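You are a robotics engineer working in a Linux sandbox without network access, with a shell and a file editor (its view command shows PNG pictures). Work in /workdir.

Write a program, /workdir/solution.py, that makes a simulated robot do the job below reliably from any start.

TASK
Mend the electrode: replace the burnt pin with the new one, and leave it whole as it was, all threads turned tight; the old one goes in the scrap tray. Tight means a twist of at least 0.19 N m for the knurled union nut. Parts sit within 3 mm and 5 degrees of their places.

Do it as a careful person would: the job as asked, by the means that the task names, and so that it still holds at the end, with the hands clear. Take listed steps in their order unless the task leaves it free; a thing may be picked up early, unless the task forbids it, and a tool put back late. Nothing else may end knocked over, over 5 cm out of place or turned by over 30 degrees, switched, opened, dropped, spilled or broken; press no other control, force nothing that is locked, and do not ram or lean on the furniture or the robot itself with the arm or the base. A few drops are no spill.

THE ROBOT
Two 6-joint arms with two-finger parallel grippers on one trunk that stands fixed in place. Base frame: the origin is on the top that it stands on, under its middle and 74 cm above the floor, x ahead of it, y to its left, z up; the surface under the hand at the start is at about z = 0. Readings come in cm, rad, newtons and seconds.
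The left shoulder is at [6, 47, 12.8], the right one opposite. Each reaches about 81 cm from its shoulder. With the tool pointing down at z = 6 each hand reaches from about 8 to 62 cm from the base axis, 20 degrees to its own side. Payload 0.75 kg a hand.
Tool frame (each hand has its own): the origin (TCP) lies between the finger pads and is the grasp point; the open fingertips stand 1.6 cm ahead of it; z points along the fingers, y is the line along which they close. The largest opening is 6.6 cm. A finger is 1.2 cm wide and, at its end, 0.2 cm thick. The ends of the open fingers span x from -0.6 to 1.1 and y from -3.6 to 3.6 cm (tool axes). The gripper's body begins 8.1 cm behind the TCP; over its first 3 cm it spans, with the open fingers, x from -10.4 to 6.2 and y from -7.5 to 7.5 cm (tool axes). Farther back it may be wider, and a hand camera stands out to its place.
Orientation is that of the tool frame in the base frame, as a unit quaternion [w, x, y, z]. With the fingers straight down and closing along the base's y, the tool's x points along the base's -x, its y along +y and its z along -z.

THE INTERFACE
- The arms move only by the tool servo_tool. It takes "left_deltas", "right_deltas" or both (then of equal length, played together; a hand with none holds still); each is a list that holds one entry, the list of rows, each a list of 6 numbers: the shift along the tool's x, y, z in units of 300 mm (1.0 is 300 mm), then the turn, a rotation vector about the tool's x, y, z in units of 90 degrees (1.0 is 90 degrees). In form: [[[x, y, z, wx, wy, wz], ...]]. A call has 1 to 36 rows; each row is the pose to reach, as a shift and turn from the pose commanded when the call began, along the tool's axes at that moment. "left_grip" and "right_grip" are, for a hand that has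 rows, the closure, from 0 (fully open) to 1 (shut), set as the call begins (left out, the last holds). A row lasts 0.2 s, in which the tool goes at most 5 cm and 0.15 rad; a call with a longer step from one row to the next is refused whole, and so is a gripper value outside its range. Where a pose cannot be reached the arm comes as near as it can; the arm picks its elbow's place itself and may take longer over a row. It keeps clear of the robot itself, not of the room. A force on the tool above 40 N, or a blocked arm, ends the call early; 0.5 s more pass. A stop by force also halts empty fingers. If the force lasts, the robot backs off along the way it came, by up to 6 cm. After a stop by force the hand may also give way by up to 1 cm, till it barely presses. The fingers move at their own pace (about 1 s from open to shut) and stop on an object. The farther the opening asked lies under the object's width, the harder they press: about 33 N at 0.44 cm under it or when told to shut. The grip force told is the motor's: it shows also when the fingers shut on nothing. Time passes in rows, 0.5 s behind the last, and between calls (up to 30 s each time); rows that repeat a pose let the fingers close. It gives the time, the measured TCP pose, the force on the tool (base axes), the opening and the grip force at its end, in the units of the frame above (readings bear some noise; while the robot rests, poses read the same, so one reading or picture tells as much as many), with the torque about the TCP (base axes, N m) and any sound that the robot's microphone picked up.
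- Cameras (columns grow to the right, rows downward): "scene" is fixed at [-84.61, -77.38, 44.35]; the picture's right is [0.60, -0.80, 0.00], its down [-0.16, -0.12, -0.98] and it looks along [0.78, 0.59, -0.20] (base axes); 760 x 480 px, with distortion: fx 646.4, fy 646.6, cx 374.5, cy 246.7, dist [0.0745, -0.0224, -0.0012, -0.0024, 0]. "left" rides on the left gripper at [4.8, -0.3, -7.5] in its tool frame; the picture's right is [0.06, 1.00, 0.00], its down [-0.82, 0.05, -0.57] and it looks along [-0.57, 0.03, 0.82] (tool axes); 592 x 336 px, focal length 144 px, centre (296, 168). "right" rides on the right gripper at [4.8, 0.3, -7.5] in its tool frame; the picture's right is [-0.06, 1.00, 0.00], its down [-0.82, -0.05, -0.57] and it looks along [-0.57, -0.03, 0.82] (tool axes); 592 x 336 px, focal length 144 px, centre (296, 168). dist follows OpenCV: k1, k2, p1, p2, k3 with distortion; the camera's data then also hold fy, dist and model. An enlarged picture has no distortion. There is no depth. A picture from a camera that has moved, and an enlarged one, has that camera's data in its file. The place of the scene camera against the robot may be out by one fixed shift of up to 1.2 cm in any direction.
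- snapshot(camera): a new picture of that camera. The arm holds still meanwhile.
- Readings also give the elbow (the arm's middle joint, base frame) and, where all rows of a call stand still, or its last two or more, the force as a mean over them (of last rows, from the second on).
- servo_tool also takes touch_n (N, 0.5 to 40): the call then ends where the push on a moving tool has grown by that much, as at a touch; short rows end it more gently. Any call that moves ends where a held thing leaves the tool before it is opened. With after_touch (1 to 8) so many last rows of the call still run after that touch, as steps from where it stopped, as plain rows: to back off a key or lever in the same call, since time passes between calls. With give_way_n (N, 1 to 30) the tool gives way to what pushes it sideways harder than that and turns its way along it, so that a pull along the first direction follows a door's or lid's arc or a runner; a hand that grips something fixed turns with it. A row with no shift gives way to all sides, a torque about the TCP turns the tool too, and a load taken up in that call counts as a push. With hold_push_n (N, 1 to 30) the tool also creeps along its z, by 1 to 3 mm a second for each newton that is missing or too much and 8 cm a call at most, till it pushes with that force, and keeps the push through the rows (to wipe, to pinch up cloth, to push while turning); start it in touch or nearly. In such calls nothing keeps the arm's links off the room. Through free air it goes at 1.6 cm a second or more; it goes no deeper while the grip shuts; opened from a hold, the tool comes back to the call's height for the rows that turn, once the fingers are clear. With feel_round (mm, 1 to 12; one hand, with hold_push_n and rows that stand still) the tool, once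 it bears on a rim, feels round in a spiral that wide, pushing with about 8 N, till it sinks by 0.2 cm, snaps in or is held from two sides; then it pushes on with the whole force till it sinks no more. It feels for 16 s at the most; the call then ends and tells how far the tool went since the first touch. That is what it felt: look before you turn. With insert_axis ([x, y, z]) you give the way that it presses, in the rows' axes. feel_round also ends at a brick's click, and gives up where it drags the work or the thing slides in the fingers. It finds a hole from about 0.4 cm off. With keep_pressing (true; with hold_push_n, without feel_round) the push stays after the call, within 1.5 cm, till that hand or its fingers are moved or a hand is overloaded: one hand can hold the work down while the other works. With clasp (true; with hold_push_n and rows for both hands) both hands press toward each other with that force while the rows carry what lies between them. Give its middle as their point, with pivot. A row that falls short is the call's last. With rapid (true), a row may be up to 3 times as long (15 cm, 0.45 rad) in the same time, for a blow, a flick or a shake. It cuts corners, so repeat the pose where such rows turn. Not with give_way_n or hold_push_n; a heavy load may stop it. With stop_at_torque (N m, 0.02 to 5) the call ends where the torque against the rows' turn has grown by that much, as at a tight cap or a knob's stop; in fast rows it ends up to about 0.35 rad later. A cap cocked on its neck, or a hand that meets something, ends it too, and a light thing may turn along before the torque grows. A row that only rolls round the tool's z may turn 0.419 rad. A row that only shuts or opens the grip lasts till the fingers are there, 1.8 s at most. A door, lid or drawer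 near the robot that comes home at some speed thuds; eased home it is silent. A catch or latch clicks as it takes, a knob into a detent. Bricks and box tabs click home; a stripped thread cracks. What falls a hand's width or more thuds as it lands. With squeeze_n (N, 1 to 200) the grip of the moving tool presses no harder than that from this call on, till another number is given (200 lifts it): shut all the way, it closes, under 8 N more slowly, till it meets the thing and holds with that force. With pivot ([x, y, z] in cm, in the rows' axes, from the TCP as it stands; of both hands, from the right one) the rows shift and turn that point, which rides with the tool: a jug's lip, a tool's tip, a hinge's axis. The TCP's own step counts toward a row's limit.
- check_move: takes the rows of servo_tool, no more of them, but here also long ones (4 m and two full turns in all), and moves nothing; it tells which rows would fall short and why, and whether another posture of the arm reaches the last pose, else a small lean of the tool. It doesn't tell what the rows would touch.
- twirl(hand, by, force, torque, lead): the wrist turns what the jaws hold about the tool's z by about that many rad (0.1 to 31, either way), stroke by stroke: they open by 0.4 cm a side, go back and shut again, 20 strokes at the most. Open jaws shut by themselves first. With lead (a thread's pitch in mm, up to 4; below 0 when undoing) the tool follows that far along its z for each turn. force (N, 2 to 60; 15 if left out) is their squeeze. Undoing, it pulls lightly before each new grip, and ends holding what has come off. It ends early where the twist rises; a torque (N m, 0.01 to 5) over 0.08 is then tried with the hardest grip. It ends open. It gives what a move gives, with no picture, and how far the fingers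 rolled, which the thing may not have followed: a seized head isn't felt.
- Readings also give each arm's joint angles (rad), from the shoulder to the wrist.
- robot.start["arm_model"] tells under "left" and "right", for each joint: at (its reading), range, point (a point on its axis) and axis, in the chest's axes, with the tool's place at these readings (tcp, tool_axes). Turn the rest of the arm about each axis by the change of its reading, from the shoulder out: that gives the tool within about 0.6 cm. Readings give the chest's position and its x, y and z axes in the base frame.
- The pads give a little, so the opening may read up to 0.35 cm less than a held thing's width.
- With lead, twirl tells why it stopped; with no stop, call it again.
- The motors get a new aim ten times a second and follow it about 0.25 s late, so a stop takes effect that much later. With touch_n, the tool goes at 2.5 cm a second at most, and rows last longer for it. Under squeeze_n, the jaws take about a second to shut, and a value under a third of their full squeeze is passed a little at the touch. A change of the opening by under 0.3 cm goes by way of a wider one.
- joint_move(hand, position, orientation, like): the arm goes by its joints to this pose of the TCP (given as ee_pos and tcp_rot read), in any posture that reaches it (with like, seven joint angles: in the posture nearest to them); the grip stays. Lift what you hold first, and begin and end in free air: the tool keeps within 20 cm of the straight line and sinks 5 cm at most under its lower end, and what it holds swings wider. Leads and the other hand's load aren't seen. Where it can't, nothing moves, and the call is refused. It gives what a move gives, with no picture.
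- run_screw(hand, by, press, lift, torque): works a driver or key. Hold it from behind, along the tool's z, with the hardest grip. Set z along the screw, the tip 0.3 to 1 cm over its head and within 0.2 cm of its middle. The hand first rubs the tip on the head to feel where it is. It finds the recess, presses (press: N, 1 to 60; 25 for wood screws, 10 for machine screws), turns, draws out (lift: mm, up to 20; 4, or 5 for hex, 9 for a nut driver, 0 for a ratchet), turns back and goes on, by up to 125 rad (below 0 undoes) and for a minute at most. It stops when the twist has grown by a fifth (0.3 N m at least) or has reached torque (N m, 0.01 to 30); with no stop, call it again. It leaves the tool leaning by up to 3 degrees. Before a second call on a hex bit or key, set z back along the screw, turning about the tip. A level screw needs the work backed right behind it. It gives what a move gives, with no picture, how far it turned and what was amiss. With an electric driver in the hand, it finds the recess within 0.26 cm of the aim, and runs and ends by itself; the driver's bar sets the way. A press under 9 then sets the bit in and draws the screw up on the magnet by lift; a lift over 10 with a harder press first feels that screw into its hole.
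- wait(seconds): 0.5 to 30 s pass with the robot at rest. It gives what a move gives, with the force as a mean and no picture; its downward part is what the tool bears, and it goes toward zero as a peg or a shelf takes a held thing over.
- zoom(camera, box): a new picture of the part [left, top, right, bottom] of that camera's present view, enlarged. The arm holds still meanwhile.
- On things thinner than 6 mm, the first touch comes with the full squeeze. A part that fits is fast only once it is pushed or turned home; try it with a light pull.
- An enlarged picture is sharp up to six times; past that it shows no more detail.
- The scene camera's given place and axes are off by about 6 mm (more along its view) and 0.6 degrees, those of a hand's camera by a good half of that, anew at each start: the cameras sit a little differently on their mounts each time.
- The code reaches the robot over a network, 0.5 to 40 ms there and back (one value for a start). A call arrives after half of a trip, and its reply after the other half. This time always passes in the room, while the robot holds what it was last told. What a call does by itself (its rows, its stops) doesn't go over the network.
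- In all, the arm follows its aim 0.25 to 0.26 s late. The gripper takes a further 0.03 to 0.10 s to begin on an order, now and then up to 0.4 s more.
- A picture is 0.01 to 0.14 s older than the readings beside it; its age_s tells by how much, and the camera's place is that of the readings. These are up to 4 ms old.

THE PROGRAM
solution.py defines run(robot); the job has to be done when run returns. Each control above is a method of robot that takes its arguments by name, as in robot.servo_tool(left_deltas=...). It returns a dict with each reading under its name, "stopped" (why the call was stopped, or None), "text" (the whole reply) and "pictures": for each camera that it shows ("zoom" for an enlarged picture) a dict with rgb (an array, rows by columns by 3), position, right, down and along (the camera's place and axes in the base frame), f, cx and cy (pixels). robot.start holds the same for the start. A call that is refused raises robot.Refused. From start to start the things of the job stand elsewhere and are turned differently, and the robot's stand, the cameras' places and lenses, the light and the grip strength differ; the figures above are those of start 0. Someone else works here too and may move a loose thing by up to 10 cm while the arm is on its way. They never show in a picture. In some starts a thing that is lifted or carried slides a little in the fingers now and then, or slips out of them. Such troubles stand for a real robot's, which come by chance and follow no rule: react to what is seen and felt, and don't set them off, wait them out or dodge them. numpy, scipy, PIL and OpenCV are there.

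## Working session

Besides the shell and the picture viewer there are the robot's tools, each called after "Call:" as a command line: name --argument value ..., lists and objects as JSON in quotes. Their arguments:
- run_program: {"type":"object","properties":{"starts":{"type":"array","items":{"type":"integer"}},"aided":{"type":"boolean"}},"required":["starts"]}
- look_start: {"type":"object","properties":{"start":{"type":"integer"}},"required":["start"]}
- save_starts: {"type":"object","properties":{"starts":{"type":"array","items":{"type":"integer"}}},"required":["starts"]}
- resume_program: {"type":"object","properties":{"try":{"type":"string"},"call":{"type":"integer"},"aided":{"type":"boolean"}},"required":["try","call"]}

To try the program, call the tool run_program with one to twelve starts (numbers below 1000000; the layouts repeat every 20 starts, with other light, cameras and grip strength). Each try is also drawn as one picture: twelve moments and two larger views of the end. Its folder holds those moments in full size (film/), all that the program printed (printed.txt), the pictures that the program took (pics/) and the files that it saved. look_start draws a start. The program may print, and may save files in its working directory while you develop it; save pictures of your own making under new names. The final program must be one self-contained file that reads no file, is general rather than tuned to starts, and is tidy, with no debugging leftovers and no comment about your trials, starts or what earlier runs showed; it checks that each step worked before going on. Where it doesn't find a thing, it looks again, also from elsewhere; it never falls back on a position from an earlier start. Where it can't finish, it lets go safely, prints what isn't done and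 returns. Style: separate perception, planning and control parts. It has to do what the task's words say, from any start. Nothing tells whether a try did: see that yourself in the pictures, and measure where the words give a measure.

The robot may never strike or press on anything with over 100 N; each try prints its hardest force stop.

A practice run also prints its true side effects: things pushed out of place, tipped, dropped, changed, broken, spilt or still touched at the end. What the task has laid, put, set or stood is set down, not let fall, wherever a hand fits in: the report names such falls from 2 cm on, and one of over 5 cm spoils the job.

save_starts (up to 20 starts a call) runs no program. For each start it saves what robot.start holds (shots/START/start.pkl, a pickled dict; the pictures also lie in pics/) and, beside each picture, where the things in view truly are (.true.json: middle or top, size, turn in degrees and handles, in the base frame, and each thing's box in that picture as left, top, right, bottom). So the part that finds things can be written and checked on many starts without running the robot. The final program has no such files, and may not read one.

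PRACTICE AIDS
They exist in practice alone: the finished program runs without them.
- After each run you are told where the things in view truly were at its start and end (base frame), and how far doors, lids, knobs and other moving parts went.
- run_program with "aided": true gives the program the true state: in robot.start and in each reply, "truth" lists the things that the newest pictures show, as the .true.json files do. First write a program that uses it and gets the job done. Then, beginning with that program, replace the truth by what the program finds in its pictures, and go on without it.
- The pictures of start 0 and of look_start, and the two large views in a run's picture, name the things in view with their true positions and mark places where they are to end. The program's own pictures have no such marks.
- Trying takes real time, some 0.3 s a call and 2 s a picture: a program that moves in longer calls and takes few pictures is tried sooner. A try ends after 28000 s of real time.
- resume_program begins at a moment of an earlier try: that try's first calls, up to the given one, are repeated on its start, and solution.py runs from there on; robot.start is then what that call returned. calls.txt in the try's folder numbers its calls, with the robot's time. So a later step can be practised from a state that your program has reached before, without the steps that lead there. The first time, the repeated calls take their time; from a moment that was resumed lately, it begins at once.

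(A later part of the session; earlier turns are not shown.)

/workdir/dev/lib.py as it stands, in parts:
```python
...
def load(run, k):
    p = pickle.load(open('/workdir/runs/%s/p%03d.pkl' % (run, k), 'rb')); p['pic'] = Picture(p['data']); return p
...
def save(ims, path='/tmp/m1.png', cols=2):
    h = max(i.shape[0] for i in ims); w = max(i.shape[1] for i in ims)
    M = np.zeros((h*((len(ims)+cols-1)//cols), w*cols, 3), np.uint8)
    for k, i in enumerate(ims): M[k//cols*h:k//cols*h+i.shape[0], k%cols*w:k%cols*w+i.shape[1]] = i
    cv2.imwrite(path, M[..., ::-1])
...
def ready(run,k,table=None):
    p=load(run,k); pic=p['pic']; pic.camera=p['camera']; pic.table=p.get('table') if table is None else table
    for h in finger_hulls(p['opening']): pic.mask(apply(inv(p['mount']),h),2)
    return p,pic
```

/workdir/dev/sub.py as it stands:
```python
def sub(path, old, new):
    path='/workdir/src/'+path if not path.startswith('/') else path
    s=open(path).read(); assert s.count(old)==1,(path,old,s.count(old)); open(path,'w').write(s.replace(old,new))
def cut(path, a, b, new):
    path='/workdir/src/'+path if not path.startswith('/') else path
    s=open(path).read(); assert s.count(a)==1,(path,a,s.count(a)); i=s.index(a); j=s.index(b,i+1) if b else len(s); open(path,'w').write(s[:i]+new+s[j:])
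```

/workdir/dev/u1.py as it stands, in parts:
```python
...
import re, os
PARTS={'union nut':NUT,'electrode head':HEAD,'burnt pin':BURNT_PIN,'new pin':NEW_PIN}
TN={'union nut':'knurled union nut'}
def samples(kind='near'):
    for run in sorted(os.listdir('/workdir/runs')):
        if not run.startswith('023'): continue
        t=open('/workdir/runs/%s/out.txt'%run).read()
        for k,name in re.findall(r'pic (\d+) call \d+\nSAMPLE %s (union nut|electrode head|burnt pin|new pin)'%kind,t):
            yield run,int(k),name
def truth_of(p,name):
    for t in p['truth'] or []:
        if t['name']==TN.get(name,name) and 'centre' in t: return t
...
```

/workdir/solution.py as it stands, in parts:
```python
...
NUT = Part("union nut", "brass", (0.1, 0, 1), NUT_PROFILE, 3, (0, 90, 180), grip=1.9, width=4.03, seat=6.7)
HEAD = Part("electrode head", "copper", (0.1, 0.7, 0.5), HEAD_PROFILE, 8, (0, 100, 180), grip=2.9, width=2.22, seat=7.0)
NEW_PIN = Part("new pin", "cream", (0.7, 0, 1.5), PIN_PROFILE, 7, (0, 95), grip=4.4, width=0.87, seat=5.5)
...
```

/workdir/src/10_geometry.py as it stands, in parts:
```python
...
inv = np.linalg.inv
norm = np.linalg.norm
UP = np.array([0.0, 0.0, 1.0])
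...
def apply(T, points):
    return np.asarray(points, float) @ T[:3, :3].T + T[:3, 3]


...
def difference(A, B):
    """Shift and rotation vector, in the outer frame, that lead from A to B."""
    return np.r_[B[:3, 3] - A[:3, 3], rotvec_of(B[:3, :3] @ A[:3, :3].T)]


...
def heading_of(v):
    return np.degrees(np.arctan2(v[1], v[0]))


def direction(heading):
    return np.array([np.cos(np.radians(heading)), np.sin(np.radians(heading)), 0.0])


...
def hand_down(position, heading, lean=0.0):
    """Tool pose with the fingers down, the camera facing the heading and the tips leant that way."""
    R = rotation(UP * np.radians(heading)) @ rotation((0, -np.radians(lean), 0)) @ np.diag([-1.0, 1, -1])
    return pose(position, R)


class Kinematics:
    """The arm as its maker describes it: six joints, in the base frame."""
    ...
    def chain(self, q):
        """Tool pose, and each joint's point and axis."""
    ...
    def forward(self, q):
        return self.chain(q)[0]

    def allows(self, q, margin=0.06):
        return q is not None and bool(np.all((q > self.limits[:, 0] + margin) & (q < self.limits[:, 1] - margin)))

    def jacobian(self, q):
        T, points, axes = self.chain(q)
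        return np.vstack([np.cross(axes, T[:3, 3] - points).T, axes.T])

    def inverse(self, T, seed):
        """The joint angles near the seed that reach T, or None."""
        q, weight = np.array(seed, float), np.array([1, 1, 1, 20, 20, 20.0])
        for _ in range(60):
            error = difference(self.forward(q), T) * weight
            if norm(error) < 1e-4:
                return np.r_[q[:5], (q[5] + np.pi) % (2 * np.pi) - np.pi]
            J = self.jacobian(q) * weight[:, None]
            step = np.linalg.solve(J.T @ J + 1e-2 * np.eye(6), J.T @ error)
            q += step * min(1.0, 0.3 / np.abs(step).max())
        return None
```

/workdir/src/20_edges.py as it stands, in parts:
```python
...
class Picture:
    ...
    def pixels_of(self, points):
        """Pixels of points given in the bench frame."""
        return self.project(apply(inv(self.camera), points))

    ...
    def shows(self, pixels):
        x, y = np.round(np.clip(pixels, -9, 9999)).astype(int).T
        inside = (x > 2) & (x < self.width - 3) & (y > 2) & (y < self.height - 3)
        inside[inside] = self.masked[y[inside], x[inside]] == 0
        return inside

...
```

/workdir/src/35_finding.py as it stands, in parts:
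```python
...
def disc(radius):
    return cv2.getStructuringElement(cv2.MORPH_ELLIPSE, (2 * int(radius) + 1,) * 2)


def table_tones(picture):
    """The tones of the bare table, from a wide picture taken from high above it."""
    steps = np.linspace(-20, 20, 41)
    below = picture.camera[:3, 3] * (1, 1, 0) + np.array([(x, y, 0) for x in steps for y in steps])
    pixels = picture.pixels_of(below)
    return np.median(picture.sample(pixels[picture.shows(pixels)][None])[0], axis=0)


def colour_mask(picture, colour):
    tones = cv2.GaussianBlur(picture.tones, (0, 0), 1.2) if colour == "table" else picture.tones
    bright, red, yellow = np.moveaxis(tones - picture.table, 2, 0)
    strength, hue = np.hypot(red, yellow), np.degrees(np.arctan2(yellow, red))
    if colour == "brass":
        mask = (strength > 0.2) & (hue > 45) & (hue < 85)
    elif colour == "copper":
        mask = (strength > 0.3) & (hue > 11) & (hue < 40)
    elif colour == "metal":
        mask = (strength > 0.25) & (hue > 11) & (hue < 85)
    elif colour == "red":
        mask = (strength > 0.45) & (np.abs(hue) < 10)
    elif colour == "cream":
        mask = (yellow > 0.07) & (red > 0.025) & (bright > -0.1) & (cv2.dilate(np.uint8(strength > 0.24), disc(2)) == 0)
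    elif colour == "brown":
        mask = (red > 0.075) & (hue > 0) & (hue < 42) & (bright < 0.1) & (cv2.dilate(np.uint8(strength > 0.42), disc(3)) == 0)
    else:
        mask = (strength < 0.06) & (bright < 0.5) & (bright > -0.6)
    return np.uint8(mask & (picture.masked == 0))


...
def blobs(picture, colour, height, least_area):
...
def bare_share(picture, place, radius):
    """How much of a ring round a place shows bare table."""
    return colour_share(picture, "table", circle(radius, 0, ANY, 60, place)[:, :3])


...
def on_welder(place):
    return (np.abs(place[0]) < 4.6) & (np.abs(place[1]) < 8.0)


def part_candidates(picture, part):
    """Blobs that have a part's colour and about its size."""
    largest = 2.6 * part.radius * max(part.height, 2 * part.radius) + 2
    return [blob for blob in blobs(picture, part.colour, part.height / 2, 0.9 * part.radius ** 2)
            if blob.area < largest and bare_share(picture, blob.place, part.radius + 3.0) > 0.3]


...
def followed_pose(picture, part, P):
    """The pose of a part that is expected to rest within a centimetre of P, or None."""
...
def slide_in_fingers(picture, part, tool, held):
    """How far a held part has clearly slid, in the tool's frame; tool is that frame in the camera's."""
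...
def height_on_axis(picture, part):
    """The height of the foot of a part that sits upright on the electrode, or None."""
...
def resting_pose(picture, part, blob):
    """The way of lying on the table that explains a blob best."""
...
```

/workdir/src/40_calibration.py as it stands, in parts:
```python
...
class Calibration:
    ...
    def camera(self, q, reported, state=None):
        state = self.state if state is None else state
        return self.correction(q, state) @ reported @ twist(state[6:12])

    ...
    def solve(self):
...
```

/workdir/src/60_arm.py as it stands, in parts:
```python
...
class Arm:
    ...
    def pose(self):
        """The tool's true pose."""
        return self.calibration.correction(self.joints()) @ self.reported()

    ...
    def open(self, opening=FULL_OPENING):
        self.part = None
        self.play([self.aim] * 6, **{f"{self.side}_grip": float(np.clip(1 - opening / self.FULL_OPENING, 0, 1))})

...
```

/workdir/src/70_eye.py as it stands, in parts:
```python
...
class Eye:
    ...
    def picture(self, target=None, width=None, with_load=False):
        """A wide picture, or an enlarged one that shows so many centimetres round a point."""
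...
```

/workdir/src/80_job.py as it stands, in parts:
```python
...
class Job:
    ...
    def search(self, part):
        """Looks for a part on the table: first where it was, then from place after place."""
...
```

View /tmp/m1.png

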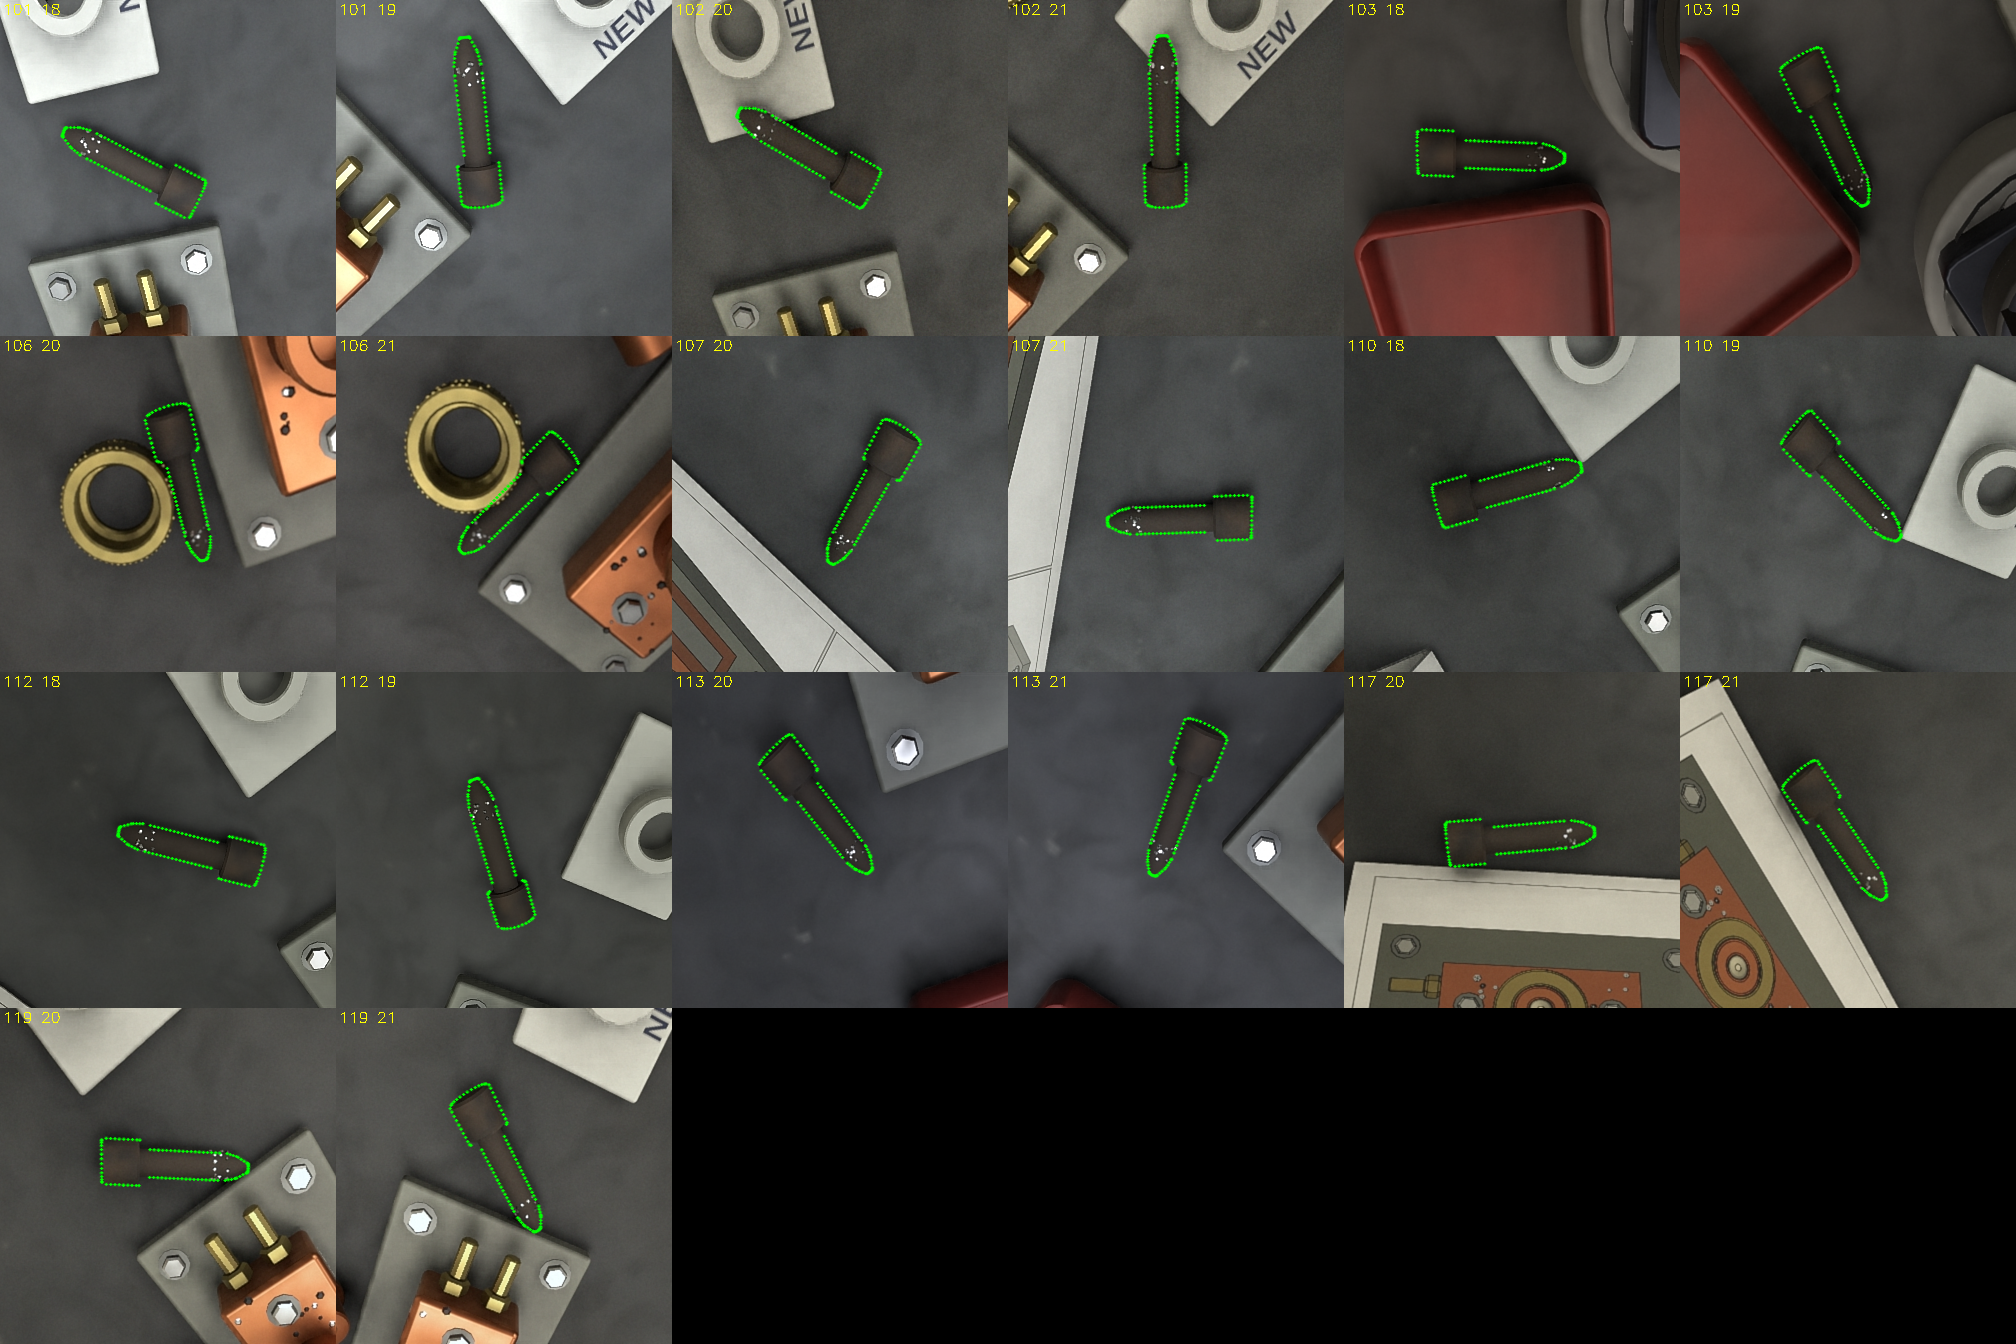

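```bash
cd /workdir && cat > dev/u2.py <<'EOF'
__name__='x'
exec(open('/workdir/dev/u1.py').read())
near={}
for run,k,name in samples(): near.setdefault((run,name),k)
for run,k,name in samples('wide'):
    if (run,name) not in near: continue
    p,pic=ready(run,k); t=truth_of(load(run,near[run,name]),name) or truth_of(p,name); part=PARTS[name]
    c=np.array(t['centre'])-p['bench'][:3,3]
    cs=sorted(part_candidates(pic,part),key=lambda b:-b.area)
    hit=[i for i,b in enumerate(cs) if norm((b.place-c)[:2])<3.5]
    print(run[-3:],k,name,t['tilt'],c[:2].round(0),'n',len(cs),'hit',hit,[ (round(b.area,1),tuple(b.place[:2].round(0).astype(int).tolist())) for b in cs][:6], '' if hit else 'MISS')
EOF
python3 dev/u2.py
cat > dev/u3.py <<'EOF'
# regression over recorded full runs
__name__='x'
exec(open('/workdir/dev/u1.py').read())
import collections
res=collections.defaultdict(list)
for run in sorted(os.listdir('/workdir/runs')):
    if not re.match(sys.argv[1],run): continue
    t=open('/workdir/runs/%s/out.txt'%run).read()
    for k,kind,name,rest in re.findall(r'pic (\d+) call \d+\n(?:   rests.*\n)*(sight|follow|held|seated) (union nut|electrode head|burnt pin|new pin) (.*)',t):
        p,pic=ready(run,int(k)); part=PARTS[name]; log=[]
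        def debug(*a): log.append(a)
        nums=[float(x) for x in re.findall(r'-?\d+\.?\d*',rest.replace('float64',''))]
        if kind=='held':
            s=slide_in_fingers(pic,part,inv(p['mount']),p['held']); res[kind,name].append((run[-3:],k,round(log[0][2],2),round(log[0][3],2),s.round(2).tolist() if s.any() else '', 'was',nums[0]))
        elif kind=='seated':
            h=height_on_axis(pic,part); res[kind,name].append((run[-3:],k,h and round(h,2),round(log[0][3],2),'was',nums[2],nums[3]))
        elif kind=='follow' and name=='union nut':
            P=followed_pose(pic,part,pose((nums[0]+.3,nums[1]-.3,0))); res[kind,name].append((run[-3:],k,None if P is None else round(norm(P[:2,3]-nums[:2]),2),round(log[0][3],2),'was',nums[3]))
        elif kind=='sight' and name=='union nut' and nums:
            f=[resting_pose(pic,part,b) for b in part_candidates(pic,part) if norm(b.place[:2]-nums[:2])<3]
            res[kind,name].append((run[-3:],k,[(s.tilt,) for s in f],[m for _,m in log[0][1]][::3],'was',nums[3]))
for key,v in res.items():
    if len(sys.argv)>2 and not re.search(sys.argv[2],' '.join(key)): continue
    print(key); print('  '+'\n  '.join(' '.join(map(str,x)) for x in v[:int(sys.argv[3]) if len(sys.argv)>3 else 99]))
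EOF
python3 dev/u3.py '02[01]' 'nut|burnt' 22 | sed 's/np.float64//g' | paste - - | cut -c1-200
```

```text
101 14 electrode head 100 [8. 7.] n 1 hit [0] [(np.float64(7.7), (10, 7))] 
101 17 burnt pin 95 [ -3. -11.] n 1 hit [0] [(np.float64(5.1), (-2, -10))] 
101 24 new pin 95 [ -1. -11.] n 3 hit [1] [(np.float64(1.3), (-1, -6)), (np.float64(1.1), (1, -11)), (np.float64(0.7), (1, -6))] 
102 13 union nut 180 [  5. -12.] n 1 hit [0] [(np.float64(16.9), (6, -13))] 
102 16 electrode head 180 [15. -5.] n 0 hit [] [] MISS
102 19 burnt pin 86 [ -3. -12.] n 2 hit [0] [(np.float64(5.5), (-2, -12)), (np.float64(2.4), (0, 61))] 
102 26 new pin 95 [-5. -9.] n 2 hit [0] [(np.float64(1.4), (-3, -10)), (np.float64(1.0), (-1, -7))] 
103 14 electrode head 100 [ -7. -12.] n 1 hit [0] [(np.float64(7.8), (-7, -11))] 
103 17 burnt pin 95 [-1. 14.] n 1 hit [0] [(np.float64(4.0), (1, 13))] 
103 25 new pin 95 [12.  4.] n 2 hit [1] [(np.float64(3.2), (28, 13)), (np.float64(2.5), (12, 2))] 
104 13 union nut 10 [-0. -1.] n 0 hit [] [] MISS
106 13 union nut 180 [8. 3.] n 1 hit [0] [(np.float64(18.0), (8, 3))] 
106 16 electrode head 100 [ 7. -4.] n 1 hit [0] [(np.float64(7.4), (6, -4))] 
106 19 burnt pin 95 [6. 3.] n 1 hit [0] [(np.float64(3.8), (5, 2))] 
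106 26 new pin 79 [ 5. -3.] n 1 hit [0] [(np.float64(0.8), (4, -4))] 
107 13 union nut 90 [-6. -5.] n 1 hit [0] [(np.float64(11.4), (-7, -4))] 
107 16 electrode head 100 [ 9. 14.] n 1 hit [0] [(np.float64(7.3), (8, 14))] 
107 19 burnt pin 95 [12. -3.] n 1 hit [0] [(np.float64(4.7), (10, -3))] 
107 26 new pin 95 [-10.  -7.] n 2 hit [0] [(np.float64(4.8), (-10, -7)), (np.float64(1.2), (-1, -6))] 
108 13 union nut 180 [-10. -21.] n 0 hit [] [] MISS
108 16 electrode head 100 [15.  9.] n 2 hit [0] [(np.float64(8.7), (16, 9)), (np.float64(2.1), (25, 12))] 
110 14 electrode head 36 [12.  1.] n 1 hit [0] [(np.float64(9.0), (12, 1))] 
110 17 burnt pin 95 [  5. -14.] n 1 hit [0] [(np.float64(5.3), (5, -14))] 
110 24 new pin 95 [10. -8.] n 3 hit [0] [(np.float64(4.7), (10, -8)), (np.float64(1.2), (1, -6)), (np.float64(0.8), (-1, -7))] 
112 14 electrode head 100 [ 14. -38.] n 1 hit [] [(np.float64(3.1), (17, 0))] MISS
112 17 burnt pin 95 [  5. -14.] n 1 hit [0] [(np.float64(5.2), (5, -13))] 
112 26 new pin 95 [8. 4.] n 1 hit [0] [(np.float64(2.2), (7, 7))] 
113 13 union nut 180 [19.  4.] n 1 hit [0] [(np.float64(15.4), (19, 3))] 
113 16 electrode head 100 [-9. -6.] n 1 hit [0] [(np.float64(7.3), (-9, -6))] 
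113 19 burnt pin 95 [6. 8.] n 1 hit [0] [(np.float64(5.0), (7, 6))] 
113 26 new pin 95 [11.  8.] n 1 hit [0] [(np.float64(5.8), (11, 6))] 
117 13 union nut 180 [ 7. -8.] n 1 hit [0] [(np.float64(17.4), (8, -8))] 
117 16 electrode head 100 [15. -6.] n 1 hit [0] [(np.float64(8.3), (15, -5))] 
117 19 burnt pin 95 [ 20. -19.] n 1 hit [0] [(np.float64(5.8), (19, -19))] 
117 27 new pin 95 [14. -1.] n 2 hit [] [(np.float64(1.0), (-1, -7)), (np.float64(0.6), (1, -7))] MISS
119 13 union nut 0 [11.  9.] n 1 hit [0] [(np.float64(16.1), (11, 10))] 
119 16 electrode head 36 [ 6. -1.] n 1 hit [0] [(np.float64(10.5), (6, -1))] 
119 19 burnt pin 95 [  1. -10.] n 1 hit [0] [(np.float64(4.6), (1, -10))] 
119 27 new pin 95 [12.  5.] n 2 hit [1] [(np.float64(2.6), (18, -15)), (np.float64(0.9), (11, 3))] 
('held', 'union nut')	  t81 15 0.79 0.8  was 0.839
  t81 50 0.62 0.66  was 0.685	  t82 15 0.66 0.82  was 0.638
  t83 15 0.76 0.71  was 0.769	  t83 47 0.69 0.7  was 0.722
  t84 15 0.69 0.71  was 0.768	  t84 54 0.63 0.65  was 0.699
  t85 15 0.71 0.65  was 0.761	  t85 46 0.67 0.61  was 0.721
  t86 22 0.78 0.72  was 0.864	  t86 57 0.72 0.66  was 0.793
  t87 15 0.71 0.77  was 0.795	  t87 47 0.7 0.69  was 0.777
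  t88 15 0.5 0.76 [0.0, 0.0, 0.2] was 0.679	  t88 46 0.6 0.65  was 0.618
  t89 15 0.71 0.69  was 0.733	  t89 49 0.61 0.62  was 0.654
  t90 15 0.75 0.72  was 0.774	  t90 50 0.64 0.63  was 0.722
  100 15 0.72 0.72  was 0.783	  100 46 0.67 0.63  was 0.75
  t92 15 0.78 0.74  was 0.824	('follow', 'union nut')
  t81 17 0.0 0.83 was 0.865	  t81 45 None 0.03 was 0.036
  t81 48 0.01 0.85 was 0.83	  t81 49 0.01 0.81 was 0.787
  t82 17 0.04 0.79 was 0.836	  t83 17 0.02 0.84 was 0.83
  t83 45 0.01 0.82 was 0.851	  t83 46 0.0 0.82 was 0.814
  t84 17 0.0 0.8 was 0.858	  t84 45 None 0.0 was 0.0
  t84 48 0.02 0.76 was 0.732	  t84 49 0.01 0.63 was 0.55
  t84 52 0.01 0.74 was 0.759	  t84 53 0.02 0.68 was 0.714
  t85 17 0.02 0.84 was 0.773	  t85 44 0.0 0.79 was 0.816
  t85 45 0.02 0.64 was 0.693	  t86 18 0.03 0.9 was 0.894
  t86 19 0.07 0.78 was 0.901	  t86 24 0.03 0.83 was 0.887
  t86 55 0.01 0.79 was 0.887	  t86 56 0.0 0.84 was 0.857
('held', 'burnt pin')	  t81 25 1.0 0.8  was 0.975
  t82 24 1.0 0.98  was 1.0	  t83 24 1.0 0.76  was 0.974
  t84 24 1.0 1.0  was 1.0	  t85 24 1.0 1.0  was 0.865
  t86 31 1.0 1.0  was 1.0	  t87 24 1.0 0.86  was 0.973
  t88 24 1.0 0.98  was 1.0	  t89 24 1.0 0.84  was 1.0
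  t90 24 1.0 1.0  was 1.0	  100 24 1.0 1.0  was 0.902
  t92 24 1.0 1.0  was 1.0	  t93 24 1.0 1.0  was 1.0
  t95 24 1.0 1.0  was 1.0	  t96 24 1.0 1.0  was 1.0
  t97 24 1.0 1.0  was 1.0	  t98 24 1.0 1.0  was 1.0
  t99 24 1.0 1.0  was 1.0	('sight', 'union nut')
  t81 44 [(0,)] [0.91, 0.81] was 0.0	  t81 47 [(0,)] [0.91, 0.81] was 0.0
  t83 44 [(0,)] [0.86, 0.82] was 0.0	  t84 44 [(0,)] [0.87, 0.8] was 0.0
  t84 47 [(0,)] [0.9, 0.81] was 0.0	  t84 51 [(0,)] [0.95, 0.8] was 0.0
  t85 43 [(0,)] [0.9, 0.8] was 0.0	  t86 17 [(0,)] [0.9, 0.79] was 0.0
  t86 54 [(0,)] [0.89, 0.73] was 0.0	  t87 44 [(0,)] [0.92, 0.81] was 0.0
  t88 43 [(0,)] [0.93, 0.81] was 0.0	  t89 46 [(0,)] [0.9, 0.79] was 0.0
  t90 43 [(0,)] [0.89, 0.79] was 0.0	  t90 47 [(0,)] [0.9, 0.78] was 0.0
  100 43 [(0,)] [0.94, 0.64] was 0.0	  t92 45 [(0,)] [0.94, 0.79] was 0.0
  t93 43 [(0,)] [0.89, 0.8] was 0.0	  t94 16 [(180,)] [0.79, 0.92] was 180.0
  t94 18 [(180,)] [0.78, 0.92] was 180.0	  t94 20 [(180,)] [0.79, 0.94] was 180.0
  t94 22 [(180,)] [0.78, 0.94] was 180.0	  t96 44 [(0,)] [0.92, 0.79] was 0.0
('seated', 'union nut')	  t81 52 6.71 0.9 was 6.71 0.882
  t83 49 6.7 0.87 was 6.69 0.88	  t84 56 6.62 0.84 was 6.62 0.826
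  t85 48 6.73 0.93 was 6.72 0.946	  t86 59 6.66 0.81 was 6.65 0.796
  t87 49 6.71 0.84 was 6.71 0.815	  t88 48 6.66 0.75 was 6.65 0.741
  t89 51 6.63 0.71 was 6.63 0.713	  t90 52 6.63 0.77 was 6.63 0.759
  100 48 6.6 0.87 was 6.61 0.853	  t92 50 6.72 0.82 was 6.71 0.804
  t93 48 6.67 0.83 was 6.67 0.826	  t96 49 6.63 0.82 was 6.64 0.815
  t97 50 6.62 0.78 was 6.62 0.791	  t98 48 6.66 0.85 was 6.65 0.844
  t99 50 6.67 0.78 was 6.67 0.755	
```

```bash
cd /workdir && cat > /tmp/v.py <<'EOF'
__name__='x'
exec(open('/workdir/dev/u1.py').read())
ims=[]
for run,k,part in (('023_start102',16,HEAD),('023_start108',13,NUT),('023_start117',27,NEW_PIN),('023_start119',27,NEW_PIN),('023_start101',24,NEW_PIN),('023_start112',26,NEW_PIN)):
    p,pic=ready(run,k); t=truth_of(p,part.name); c=np.array(t['centre'])-p['bench'][:3,3]
    x,y=pic.pixels_of(c).astype(int); x=np.clip(x,60,532); y=np.clip(y,45,291)
    im=pic.rgb.copy(); m=colour_mask(pic,part.colour)>0; im2=im.copy(); im2[m]=(0,255,0)
    for i in (im,im2): ims.append(cv2.resize(i[y-45:y+45,x-60:x+60],None,fx=3,fy=3,interpolation=cv2.INTER_NEAREST))
    print(run,[(round(b.area,1),b.place[:2].round(0),round(bare_share(pic,b.place,part.radius+3),2)) for b in blobs(pic,part.colour,part.height/2,.3) if norm((b.place-c)[:2])<6])
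save(ims,cols=4)
EOF
python3 /tmp/v.py
```

```text
023_start102 []
023_start108 [(np.float64(1.0), array([ -8., -19.]), np.float64(1.0))]
023_start117 [(np.float64(1.7), array([19.,  1.]), np.float64(0.02))]
023_start119 [(np.float64(0.6), array([16.,  0.]), np.float64(0.33)), (np.float64(0.9), array([11.,  3.]), np.float64(0.68))]
023_start101 [(np.float64(0.7), array([ 1., -6.]), np.float64(0.62)), (np.float64(1.3), array([-1., -6.]), np.float64(0.65)), (np.float64(1.1), array([  1., -11.]), np.float64(0.8)), (np.float64(0.4), array([  1., -13.]), np.float64(0.68))]
023_start112 [(np.float64(2.2), array([7., 7.]), np.float64(1.0))]
```

View /tmp/m1.png

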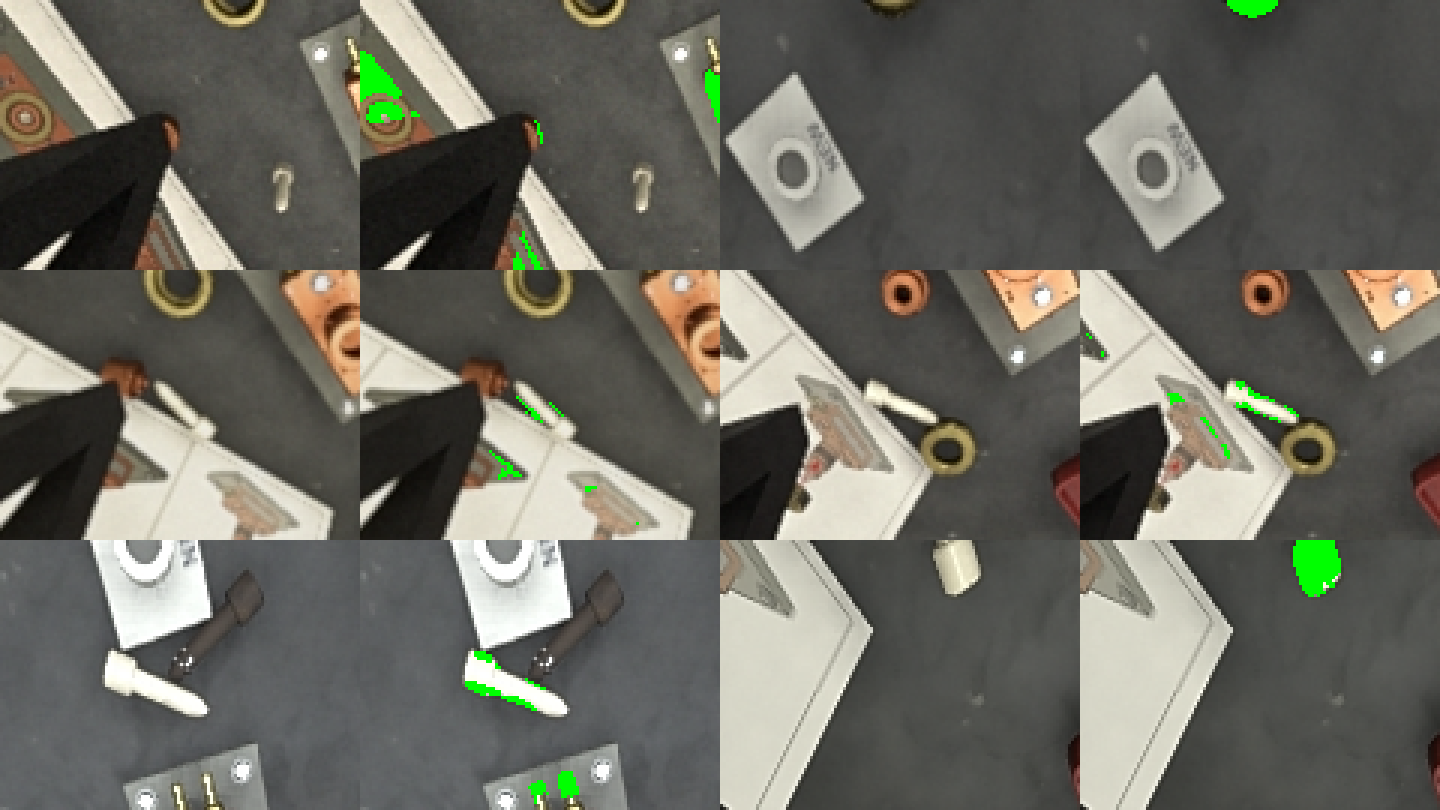

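```bash
cd /workdir && cat > dev/u4.py <<'EOF'
__name__='x'
exec(open('/workdir/dev/u1.py').read())
# wide pictures with the standing new pin
tot=hit0=hit=0; nf=0
for run in sorted(os.listdir('/workdir/runs')):
    if not re.match('02[01]',run): continue
    t=open('/workdir/runs/%s/out.txt'%run).read()
    m=re.search(r'pic (\d+) call \d+\n(?:   rests.*\n)*sight new pin \(array\(\[(.*?)\]',t)
    if not m: continue
    c=np.array([float(x) for x in m[2].split(',')]); K=int(m[1]); row=[]
    p,pic=ready(run,K); f=[resting_pose(pic,NEW_PIN,b) for b in part_candidates(pic,NEW_PIN) if norm((b.place-c)[:2])<3.5]
    for k in range(4,K):
        p,pic=ready(run,k)
        if pic.f>200 or p['part']: continue
        x=pic.pixels_of(np.array([c+3*UP]))
        if not pic.shows(x)[0]: continue
        cs=sorted(part_candidates(pic,NEW_PIN),key=lambda b:-b.area); cs=[b for b in cs if not on_welder(b.place)]
        h=[i for i,b in enumerate(cs) if norm((b.place-c)[:2])<3]
        tot+=1; hit+=bool(h); hit0+=h[:1]==[0]; nf+=len(cs)-len(h); row.append((h[0] if h else '-',len(cs)))
    print(run[-3:],[(s.tilt,round(float(s.merit),2)) for s in f],row)
print(tot,hit,hit0,nf)
EOF
python3 dev/u4.py > /tmp/a.txt
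python3 - <<'EOF'
exec(open('/workdir/dev/sub.py').read())
cut('35_finding.py', '''        mask = (yellow > 0.07)''', '''    else:
        mask = (strength < 0.06)''', '''        mask = (yellow > 0.07) & (red > 0.025) & (bright > -0.1) & ~near(strength > 0.24, 2)
        mask |= near(mask, 0.5 * picture.f / picture.camera[2, 3]) & (picture.rgb.max(2) > 225) & (strength < 0.24)
    elif colour == "brown":
        mask = (red > 0.075) & (hue > 0) & (hue < 42) & (bright < 0.1) & ~near(strength > 0.42, 3)
''')
sub('35_finding.py','''def table_tones(picture):''','''def near(mask, radius):
    return cv2.dilate(np.uint8(mask), disc(radius)) > 0


def table_tones(picture):''')
EOF
sed -i 's/^near={}/near_={}/; s/near\.setdefault/near_.setdefault/; s/not in near:/not in near_:/; s/near\[run/near_[run/' dev/u2.py
python3 dev/u4.py > /tmp/b.txt; paste -d'|' /tmp/a.txt /tmp/b.txt | sed 's/, /,/g'; python3 dev/u2.py | grep 'new pin' | sed 's/np.float64//g'; python3 dev/u1.py 'new pin' | cut -c1-120
```

```text
t81 [(0,0.86)] [(0,2),(0,1)]|t81 [(0,0.86)] [(0,3),(0,2)]
t82 [(0,0.75)] [(0,2),(0,1),(0,1),(0,2)]|t82 [(0,0.75)] [(0,2),(0,1),(0,2),(0,2)]
t83 [(0,0.75)] [(0,1),(0,1)]|t83 [(0,0.75)] [(0,1),(0,1)]
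t84 [(0,0.79)] [(0,1),(0,2),(0,1)]|t84 [(0,0.79)] [(0,1),(0,2),(0,1)]
t85 [(0,0.81)] [(0,2),(0,1),(0,1),(1,2)]|t85 [(0,0.81)] [(1,3),(0,2),(0,1),(1,2)]
t86 [(0,0.82)] [(0,1),(0,4),(0,3),(0,1)]|t86 [(0,0.82)] [(0,1),(1,3),(0,3),(0,1)]
t87 [(0,0.84)] [(0,2),(0,2)]|t87 [(0,0.84)] [(0,3),(0,4)]
t88 [(0,0.8)] [(0,1),(0,2),(0,1)]|t88 [(0,0.8)] [(0,1),(0,2),(0,1)]
t89 [(0,0.84)] [(0,1),(0,1),(0,2)]|t89 [(0,0.84)] [(0,1),(0,1),(0,2)]
t90 [(0,0.8)] [(0,2),(0,1),(0,1),(0,1)]|t90 [(0,0.8)] [(0,2),(0,1),(0,1),(0,1)]
100 [(0,0.79)] [(0,1),(0,1)]|100 [(0,0.79)] [(0,1),(0,1)]
t92 [(0,0.82)] [(0,1)]|t92 [(0,0.82)] [(0,1)]
t93 [(0,0.78)] [(0,1),(0,4)]|t93 [(0,0.78)] [(0,1),(0,3)]
t95 [(0,0.82)] [(0,2),(0,1),(0,1)]|t95 [(0,0.85)] [(0,2),(0,1),(0,3)]
t96 [(0,0.83)] [(0,2),(0,1)]|t96 [(0,0.83)] [(0,2),(0,1)]
t97 [(0,0.76)] [(0,1),(0,1)]|t97 [(0,0.76)] [(0,2),(0,2)]
t98 [(0,0.82)] [(0,1),(0,2),(0,2)]|t98 [(0,0.82)] [(0,1),(0,2),(0,2)]
t99 [(0,0.81)] [(0,2),(0,1)]|t99 [(0,0.81)] [(0,2),(0,2)]
48 48 47 24|48 48 45 35
101 24 new pin 95 [ -1. -11.] n 6 hit [0, 3] [((2.1), (1, -11)), ((1.4), (-1, -6)), ((0.8), (1, -6)), ((0.8), (1, -13)), ((0.7), (-2, 4)), ((0.7), (0, 4))] 
102 26 new pin 95 [-5. -9.] n 3 hit [0] [((5.1), (-3, -10)), ((1.2), (21, 12)), ((1.1), (-1, -6))] 
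103 25 new pin 95 [12.  4.] n 4 hit [1] [((8.2), (28, 12)), ((5.5), (12, 2)), ((1.0), (27, -8)), ((0.8), (27, -6))] 
106 26 new pin 79 [ 5. -3.] n 3 hit [0] [((6.1), (5, -2)), ((0.9), (0, 4)), ((0.6), (1, -7))] 
107 26 new pin 95 [-10.  -7.] n 3 hit [0] [((6.0), (-10, -8)), ((1.4), (-1, -6)), ((0.7), (1, -7))] 
110 24 new pin 95 [10. -8.] n 3 hit [0] [((6.0), (10, -8)), ((1.3), (1, -6)), ((0.9), (-1, -6))] 
112 26 new pin 95 [8. 4.] n 1 hit [0] [((2.2), (7, 7))] 
113 26 new pin 95 [11.  8.] n 1 hit [0] [((5.9), (11, 6))] 
117 27 new pin 95 [14. -1.] n 3 hit [0] [((1.9), (13, -2)), ((1.0), (-1, -7)), ((0.6), (1, -7))] 
119 27 new pin 95 [12.  5.] n 2 hit [0] [((5.5), (11, 4)), ((3.2), (18, -15))] 
023_start101 25 true 95 -115.0 | got 95 144 d [ 1.56  0.11 -0.08] [[(0, 0.1), (95, 0.96), (95, 0.4)]]
023_start101 26 true 95 -115.0 | got 95 144 d [ 1.5   0.15 -0.14] [[(0, 0.2), (95, 0.9), (95, 0.37)]]
023_start102 27 true 95 77.0 | got 95 163 d [ 1.13 -0.27 -0.04] [[(0, 0.12), (95, 0.88), (95, 0.39)]]
023_start102 28 true 95 77.0 | got 95 163 d [ 1.1  -0.29 -0.11] [[(0, 0.17), (95, 0.89), (95, 0.4)]]
023_start103 26 true 95 -10.0 | got 95 73 d [ 0.76 -0.12 -0.17] [[(0, 0.22), (95, 0.94), (95, 0.35)]]
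023_start103 27 true 95 -10.0 | got 95 73 d [ 0.75 -0.08 -0.17] [[(0, 0.14), (95, 0.94), (95, 0.39)]]
023_start106 27 true 79 -7.0 | got 95 -105 d [-0.56  0.48 -1.09] [[(0, 0.26), (95, 0.36), (95, 0.71)]]
023_start106 28 true 79 -7.0 | got 95 -109 d [-0.71  0.38 -0.94] [[(0, 0.11), (95, 0.34), (95, 0.68)]]
023_start107 27 true 95 23.0 | got 95 149 d [-0.96  0.76 -0.24] [[(0, 0.15), (95, 0.87), (95, 0.36)]]
023_start110 25 true 95 -59.0 | got 95 -126 d [ 0.08 -0.19 -0.07] [[(0, 0.26), (95, 0.41), (95, 0.93)]]
023_start110 26 true 95 -59.0 | got 95 -126 d [ 0.05 -0.19 -0.08] [[(0, 0.13), (95, 0.37), (95, 0.9)]]
023_start112 27 true 95 178.0 | got 95 -92 d [-0.69  1.14 -0.34] [[(0, 0.26), (95, 0.39), (95, 0.92)]]
023_start112 28 true 95 178.0 | got 95 -92 d [-0.66  1.15 -0.34] [[(0, 0.2), (95, 0.39), (95, 0.92)]]
023_start113 27 true 95 31.0 | got 95 111 d [ 0.43 -0.61 -0.21] [[(0, 0.12), (95, 0.95), (95, 0.41)]]
023_start113 28 true 95 31.0 | got 95 111 d [ 0.4  -0.64 -0.24] [[(0, 0.22), (95, 0.9), (95, 0.42)]]
023_start117 28 true 95 -168.0 | got 95 -84 d [ 0.17  0.39 -0.12] [[(0, 0.15), (95, 0.39), (95, 0.95)]]
023_start117 29 true 95 -168.0 | got 95 -84 d [ 0.17  0.41 -0.15] [[(0, 0.27), (95, 0.36), (95, 0.91)]]
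023_start119 28 true 95 -151.0 | got 95 116 d [-0.22  0.16  0.06] [[(0, 0.13), (95, 0.9), (95, 0.44)]]
023_start119 29 true 95 -151.0 | got 95 116 d [-0.24  0.14  0.1 ] [[(0, 0.24), (95, 0.83), (95, 0.39)]]
```

```bash
cd /workdir && ls runs/021_start92/film | head -20; python3 -c "
import cv2,glob,numpy as np
f=sorted(glob.glob('runs/021_start92/film/*'))
ims=[cv2.imread(x) for x in f]; print([i.shape for i in ims][:3])
sel=[ims[k] for k in (2,4,5,7)]
cv2.imwrite('/tmp/m1.png',np.vstack([np.hstack(sel[:2]),np.hstack(sel[2:])]))"
```

```text
00_0s.png
01_23s.png
02_72s.png
03_109s.png
04_146s.png
05_188s.png
06_266s.png
07_333s.png
08_412s.png
09_511s.png
10_706s.png
11_823s.png
[(400, 640, 3), (400, 640, 3), (400, 640, 3)]
```

View /tmp/m1.png

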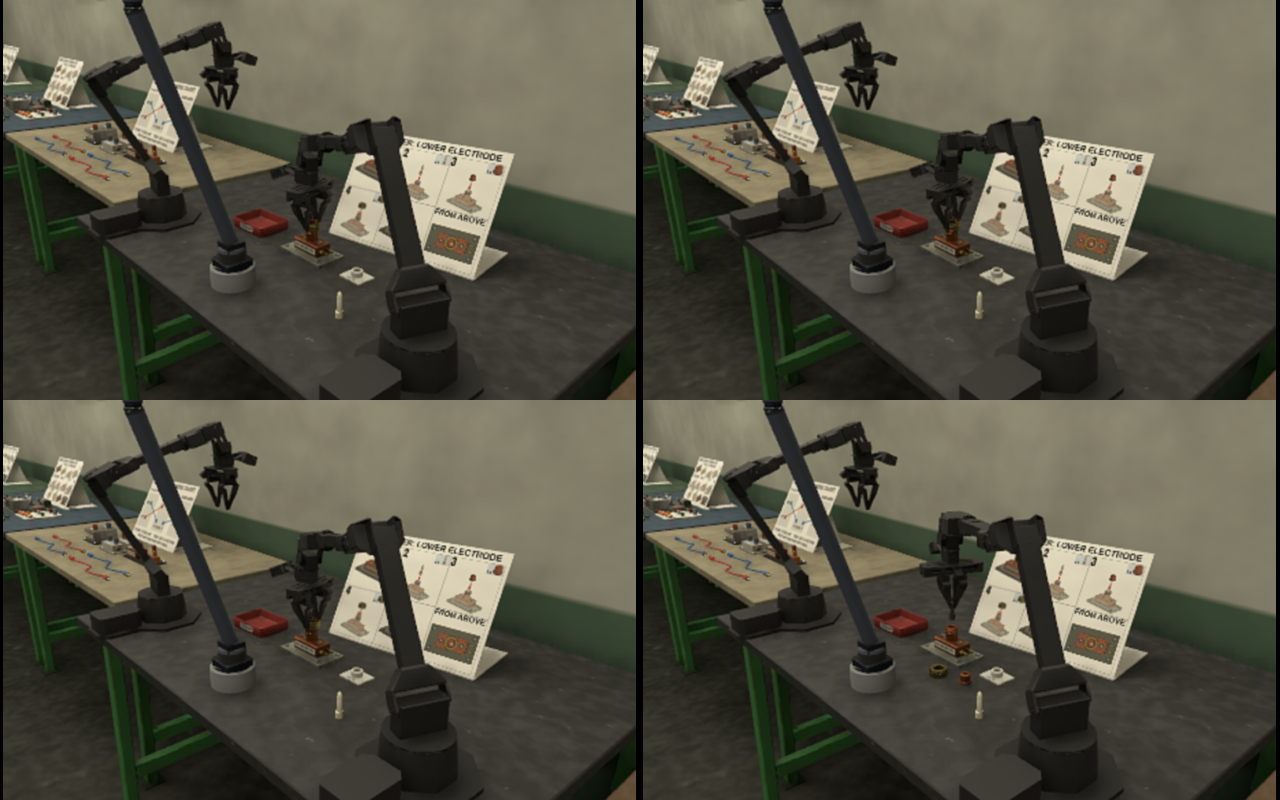

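```bash
cd /workdir && cp -r src /tmp/src_before && python3 - <<'EOF'
exec(open('/workdir/dev/sub.py').read())
cut('10_geometry.py', '    def inverse(self, T, seed):', None, '''    def placed(self, q, position, back=0.0):
        """The angles q, the first three changed so that a point behind the tool's origin gets to a position."""
        q = np.array(q, float)
        for _ in range(25):
            T, points, axes = self.chain(q)
            point = T[:3, 3] - back * T[:3, 2]
            if norm(position - point) < 1e-4:
                return q
            step = np.linalg.solve(np.cross(axes[:3], point - points[:3]).T, position - point)
            q[:3] += step * min(1.0, 0.4 / np.abs(step).max())
        return None

    def inverse(self, T):
        """The joint angles that reach T with the elbow up and the forearm rolled least, or None."""
        wrist = apply(T, (0, 0, -self.hand_length))
        seed = np.r_[np.radians(heading_of(wrist - self.shoulder)), self.at[1:3], 0, 0, 0]
        q = self.placed(seed, wrist, self.hand_length) if norm(wrist - self.shoulder) < self.reach else None
        if q is None:
            return None
        straight, _, axes = self.chain(q)
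        basis = np.array([axes[3], axes[4], np.cross(axes[3], axes[4])])
        M = basis @ T[:3, :3] @ straight[:3, :3].T @ basis.T
        sense = -np.sign(M[2, 0]) or 1.0
        q[3:] = (np.arctan2(sense * M[1, 0], -sense * M[2, 0]), sense * np.arccos(np.clip(M[0, 0], -1, 1)),
                 np.arctan2(sense * M[0, 1], sense * M[0, 2]) * np.sign(axes[3] @ axes[5]))
        weight = np.array([1, 1, 1, 20, 20, 20.0])
        for _ in range(4):
            J = self.jacobian(q) * weight[:, None]
            q += np.linalg.solve(J.T @ J + 0.1 * np.eye(6), J.T @ (difference(self.forward(q), T) * weight))
        return q
''')
EOF
cat > /tmp/k.py <<'EOF'
exec(open('/workdir/dev/lib.py').read())
import time
s=pickle.load(open(sorted(glob.glob('/workdir/shots/*/start.pkl'))[0],'rb'))
K=Kinematics(s['arm_model']['right'],pose(s['chest position'],np.array(s['chest axes'],float).T))
print(K.limits.T,K.reach,K.hand_length,K.shoulder); print(K.chain(np.zeros(6))[2], K.chain(np.zeros(6))[1])
t=time.time()
for r,z,turn,lean in ((45,8,0,0),(45,8,-145,0),(45,8,165,0),(35,2,0,53),(44,2,0,53),(55,2,0,53),(60,5,0,42),(70,5,0,45),(44,2,0,-35),(44,6,0,-35),(30,2,0,-35),(30,6,0,-35),(40,2,90,-35),(40,2,150,-35),(40,2,-60,-35),(40,2,0,30)):
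    az=40; T=hand_down(K.shoulder*(1,1,0)+r*direction(az)+z*UP,az+turn,lean); q=K.inverse(T)
    print(r,z,turn,lean,None if q is None else (np.degrees(q).round(0),'%.5f'%norm(difference(K.forward(q),T)),K.allows(q)))
print((time.time()-t)/16)
EOF
python3 /tmp/k.py
```

```text
[[-3.054 -1.815  0.035 -3.054 -1.833 -3.054]
 [ 3.054  1.222  3.107  3.054  2.199  3.054]] 60.588130731031875 19.97246604703585 [  6.   -47.    12.81]
[[ 0.  0.  1.]
 [-0.  1.  0.]
 [-0.  1.  0.]
 [ 0. -0.  1.]
 [-0.  1.  0.]
 [-0. -0.  1.]] [[  6.    -47.      8.01 ]
 [  6.    -47.     12.81 ]
 [ 11.955 -46.998  42.815]
 [ 11.956 -46.994  62.815]
 [ 11.96  -47.003  72.813]
 [ 11.96  -46.995  83.284]]
45 8 0 0 (array([40., 22., 88.,  0., 70., -0.]), '0.00000', True)
45 8 -145 0 (array([ 40.,  22.,  88.,   0.,  70., 145.]), '0.00000', True)
45 8 165 0 (array([  40.,   22.,   88.,   -0.,   70., -165.]), '0.00000', True)
35 2 0 53 (array([ 40.,   5., 154.,  -0., -33.,  -0.]), '0.00000', True)
44 2 0 53 (array([ 40.,  15., 136.,  -0., -24.,  -0.]), '0.00000', True)
55 2 0 53 (array([ 40.,  28., 111.,  -0., -12.,   0.]), '0.00000', True)
60 5 0 42 (array([40., 32., 89.,  0., 17., -0.]), '0.00000', True)
70 5 0 45 (array([40., 51., 55.,  0., 29., -0.]), '0.00000', True)
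44 2 0 -35 (array([ 40.,  50.,  57.,  -0., 107.,  -0.]), '0.00000', True)
44 6 0 -35 (array([ 40.,  47.,  55.,  -0., 113.,  -0.]), '0.00000', True)
30 2 0 -35 (array([ 40.,  25., 104.,  -0.,  86.,  -0.]), '0.00000', True)
30 6 0 -35 (array([ 40.,  21., 102.,  -0.,  92.,  -0.]), '0.00000', True)
40 2 90 -35 (array([ 56.,  26., 104., -37.,  67., -54.]), '0.00000', True)
40 2 150 -35 (array([ 51.,  10., 129., -62.,  25., -85.]), '0.00000', True)
40 2 -60 -35 (array([28., 34., 89., 25., 83., 39.]), '0.00000', True)
40 2 0 30 (array([ 40.,   8., 130.,   0.,  12.,  -0.]), '0.00000', True)
0.002372726798057556
```

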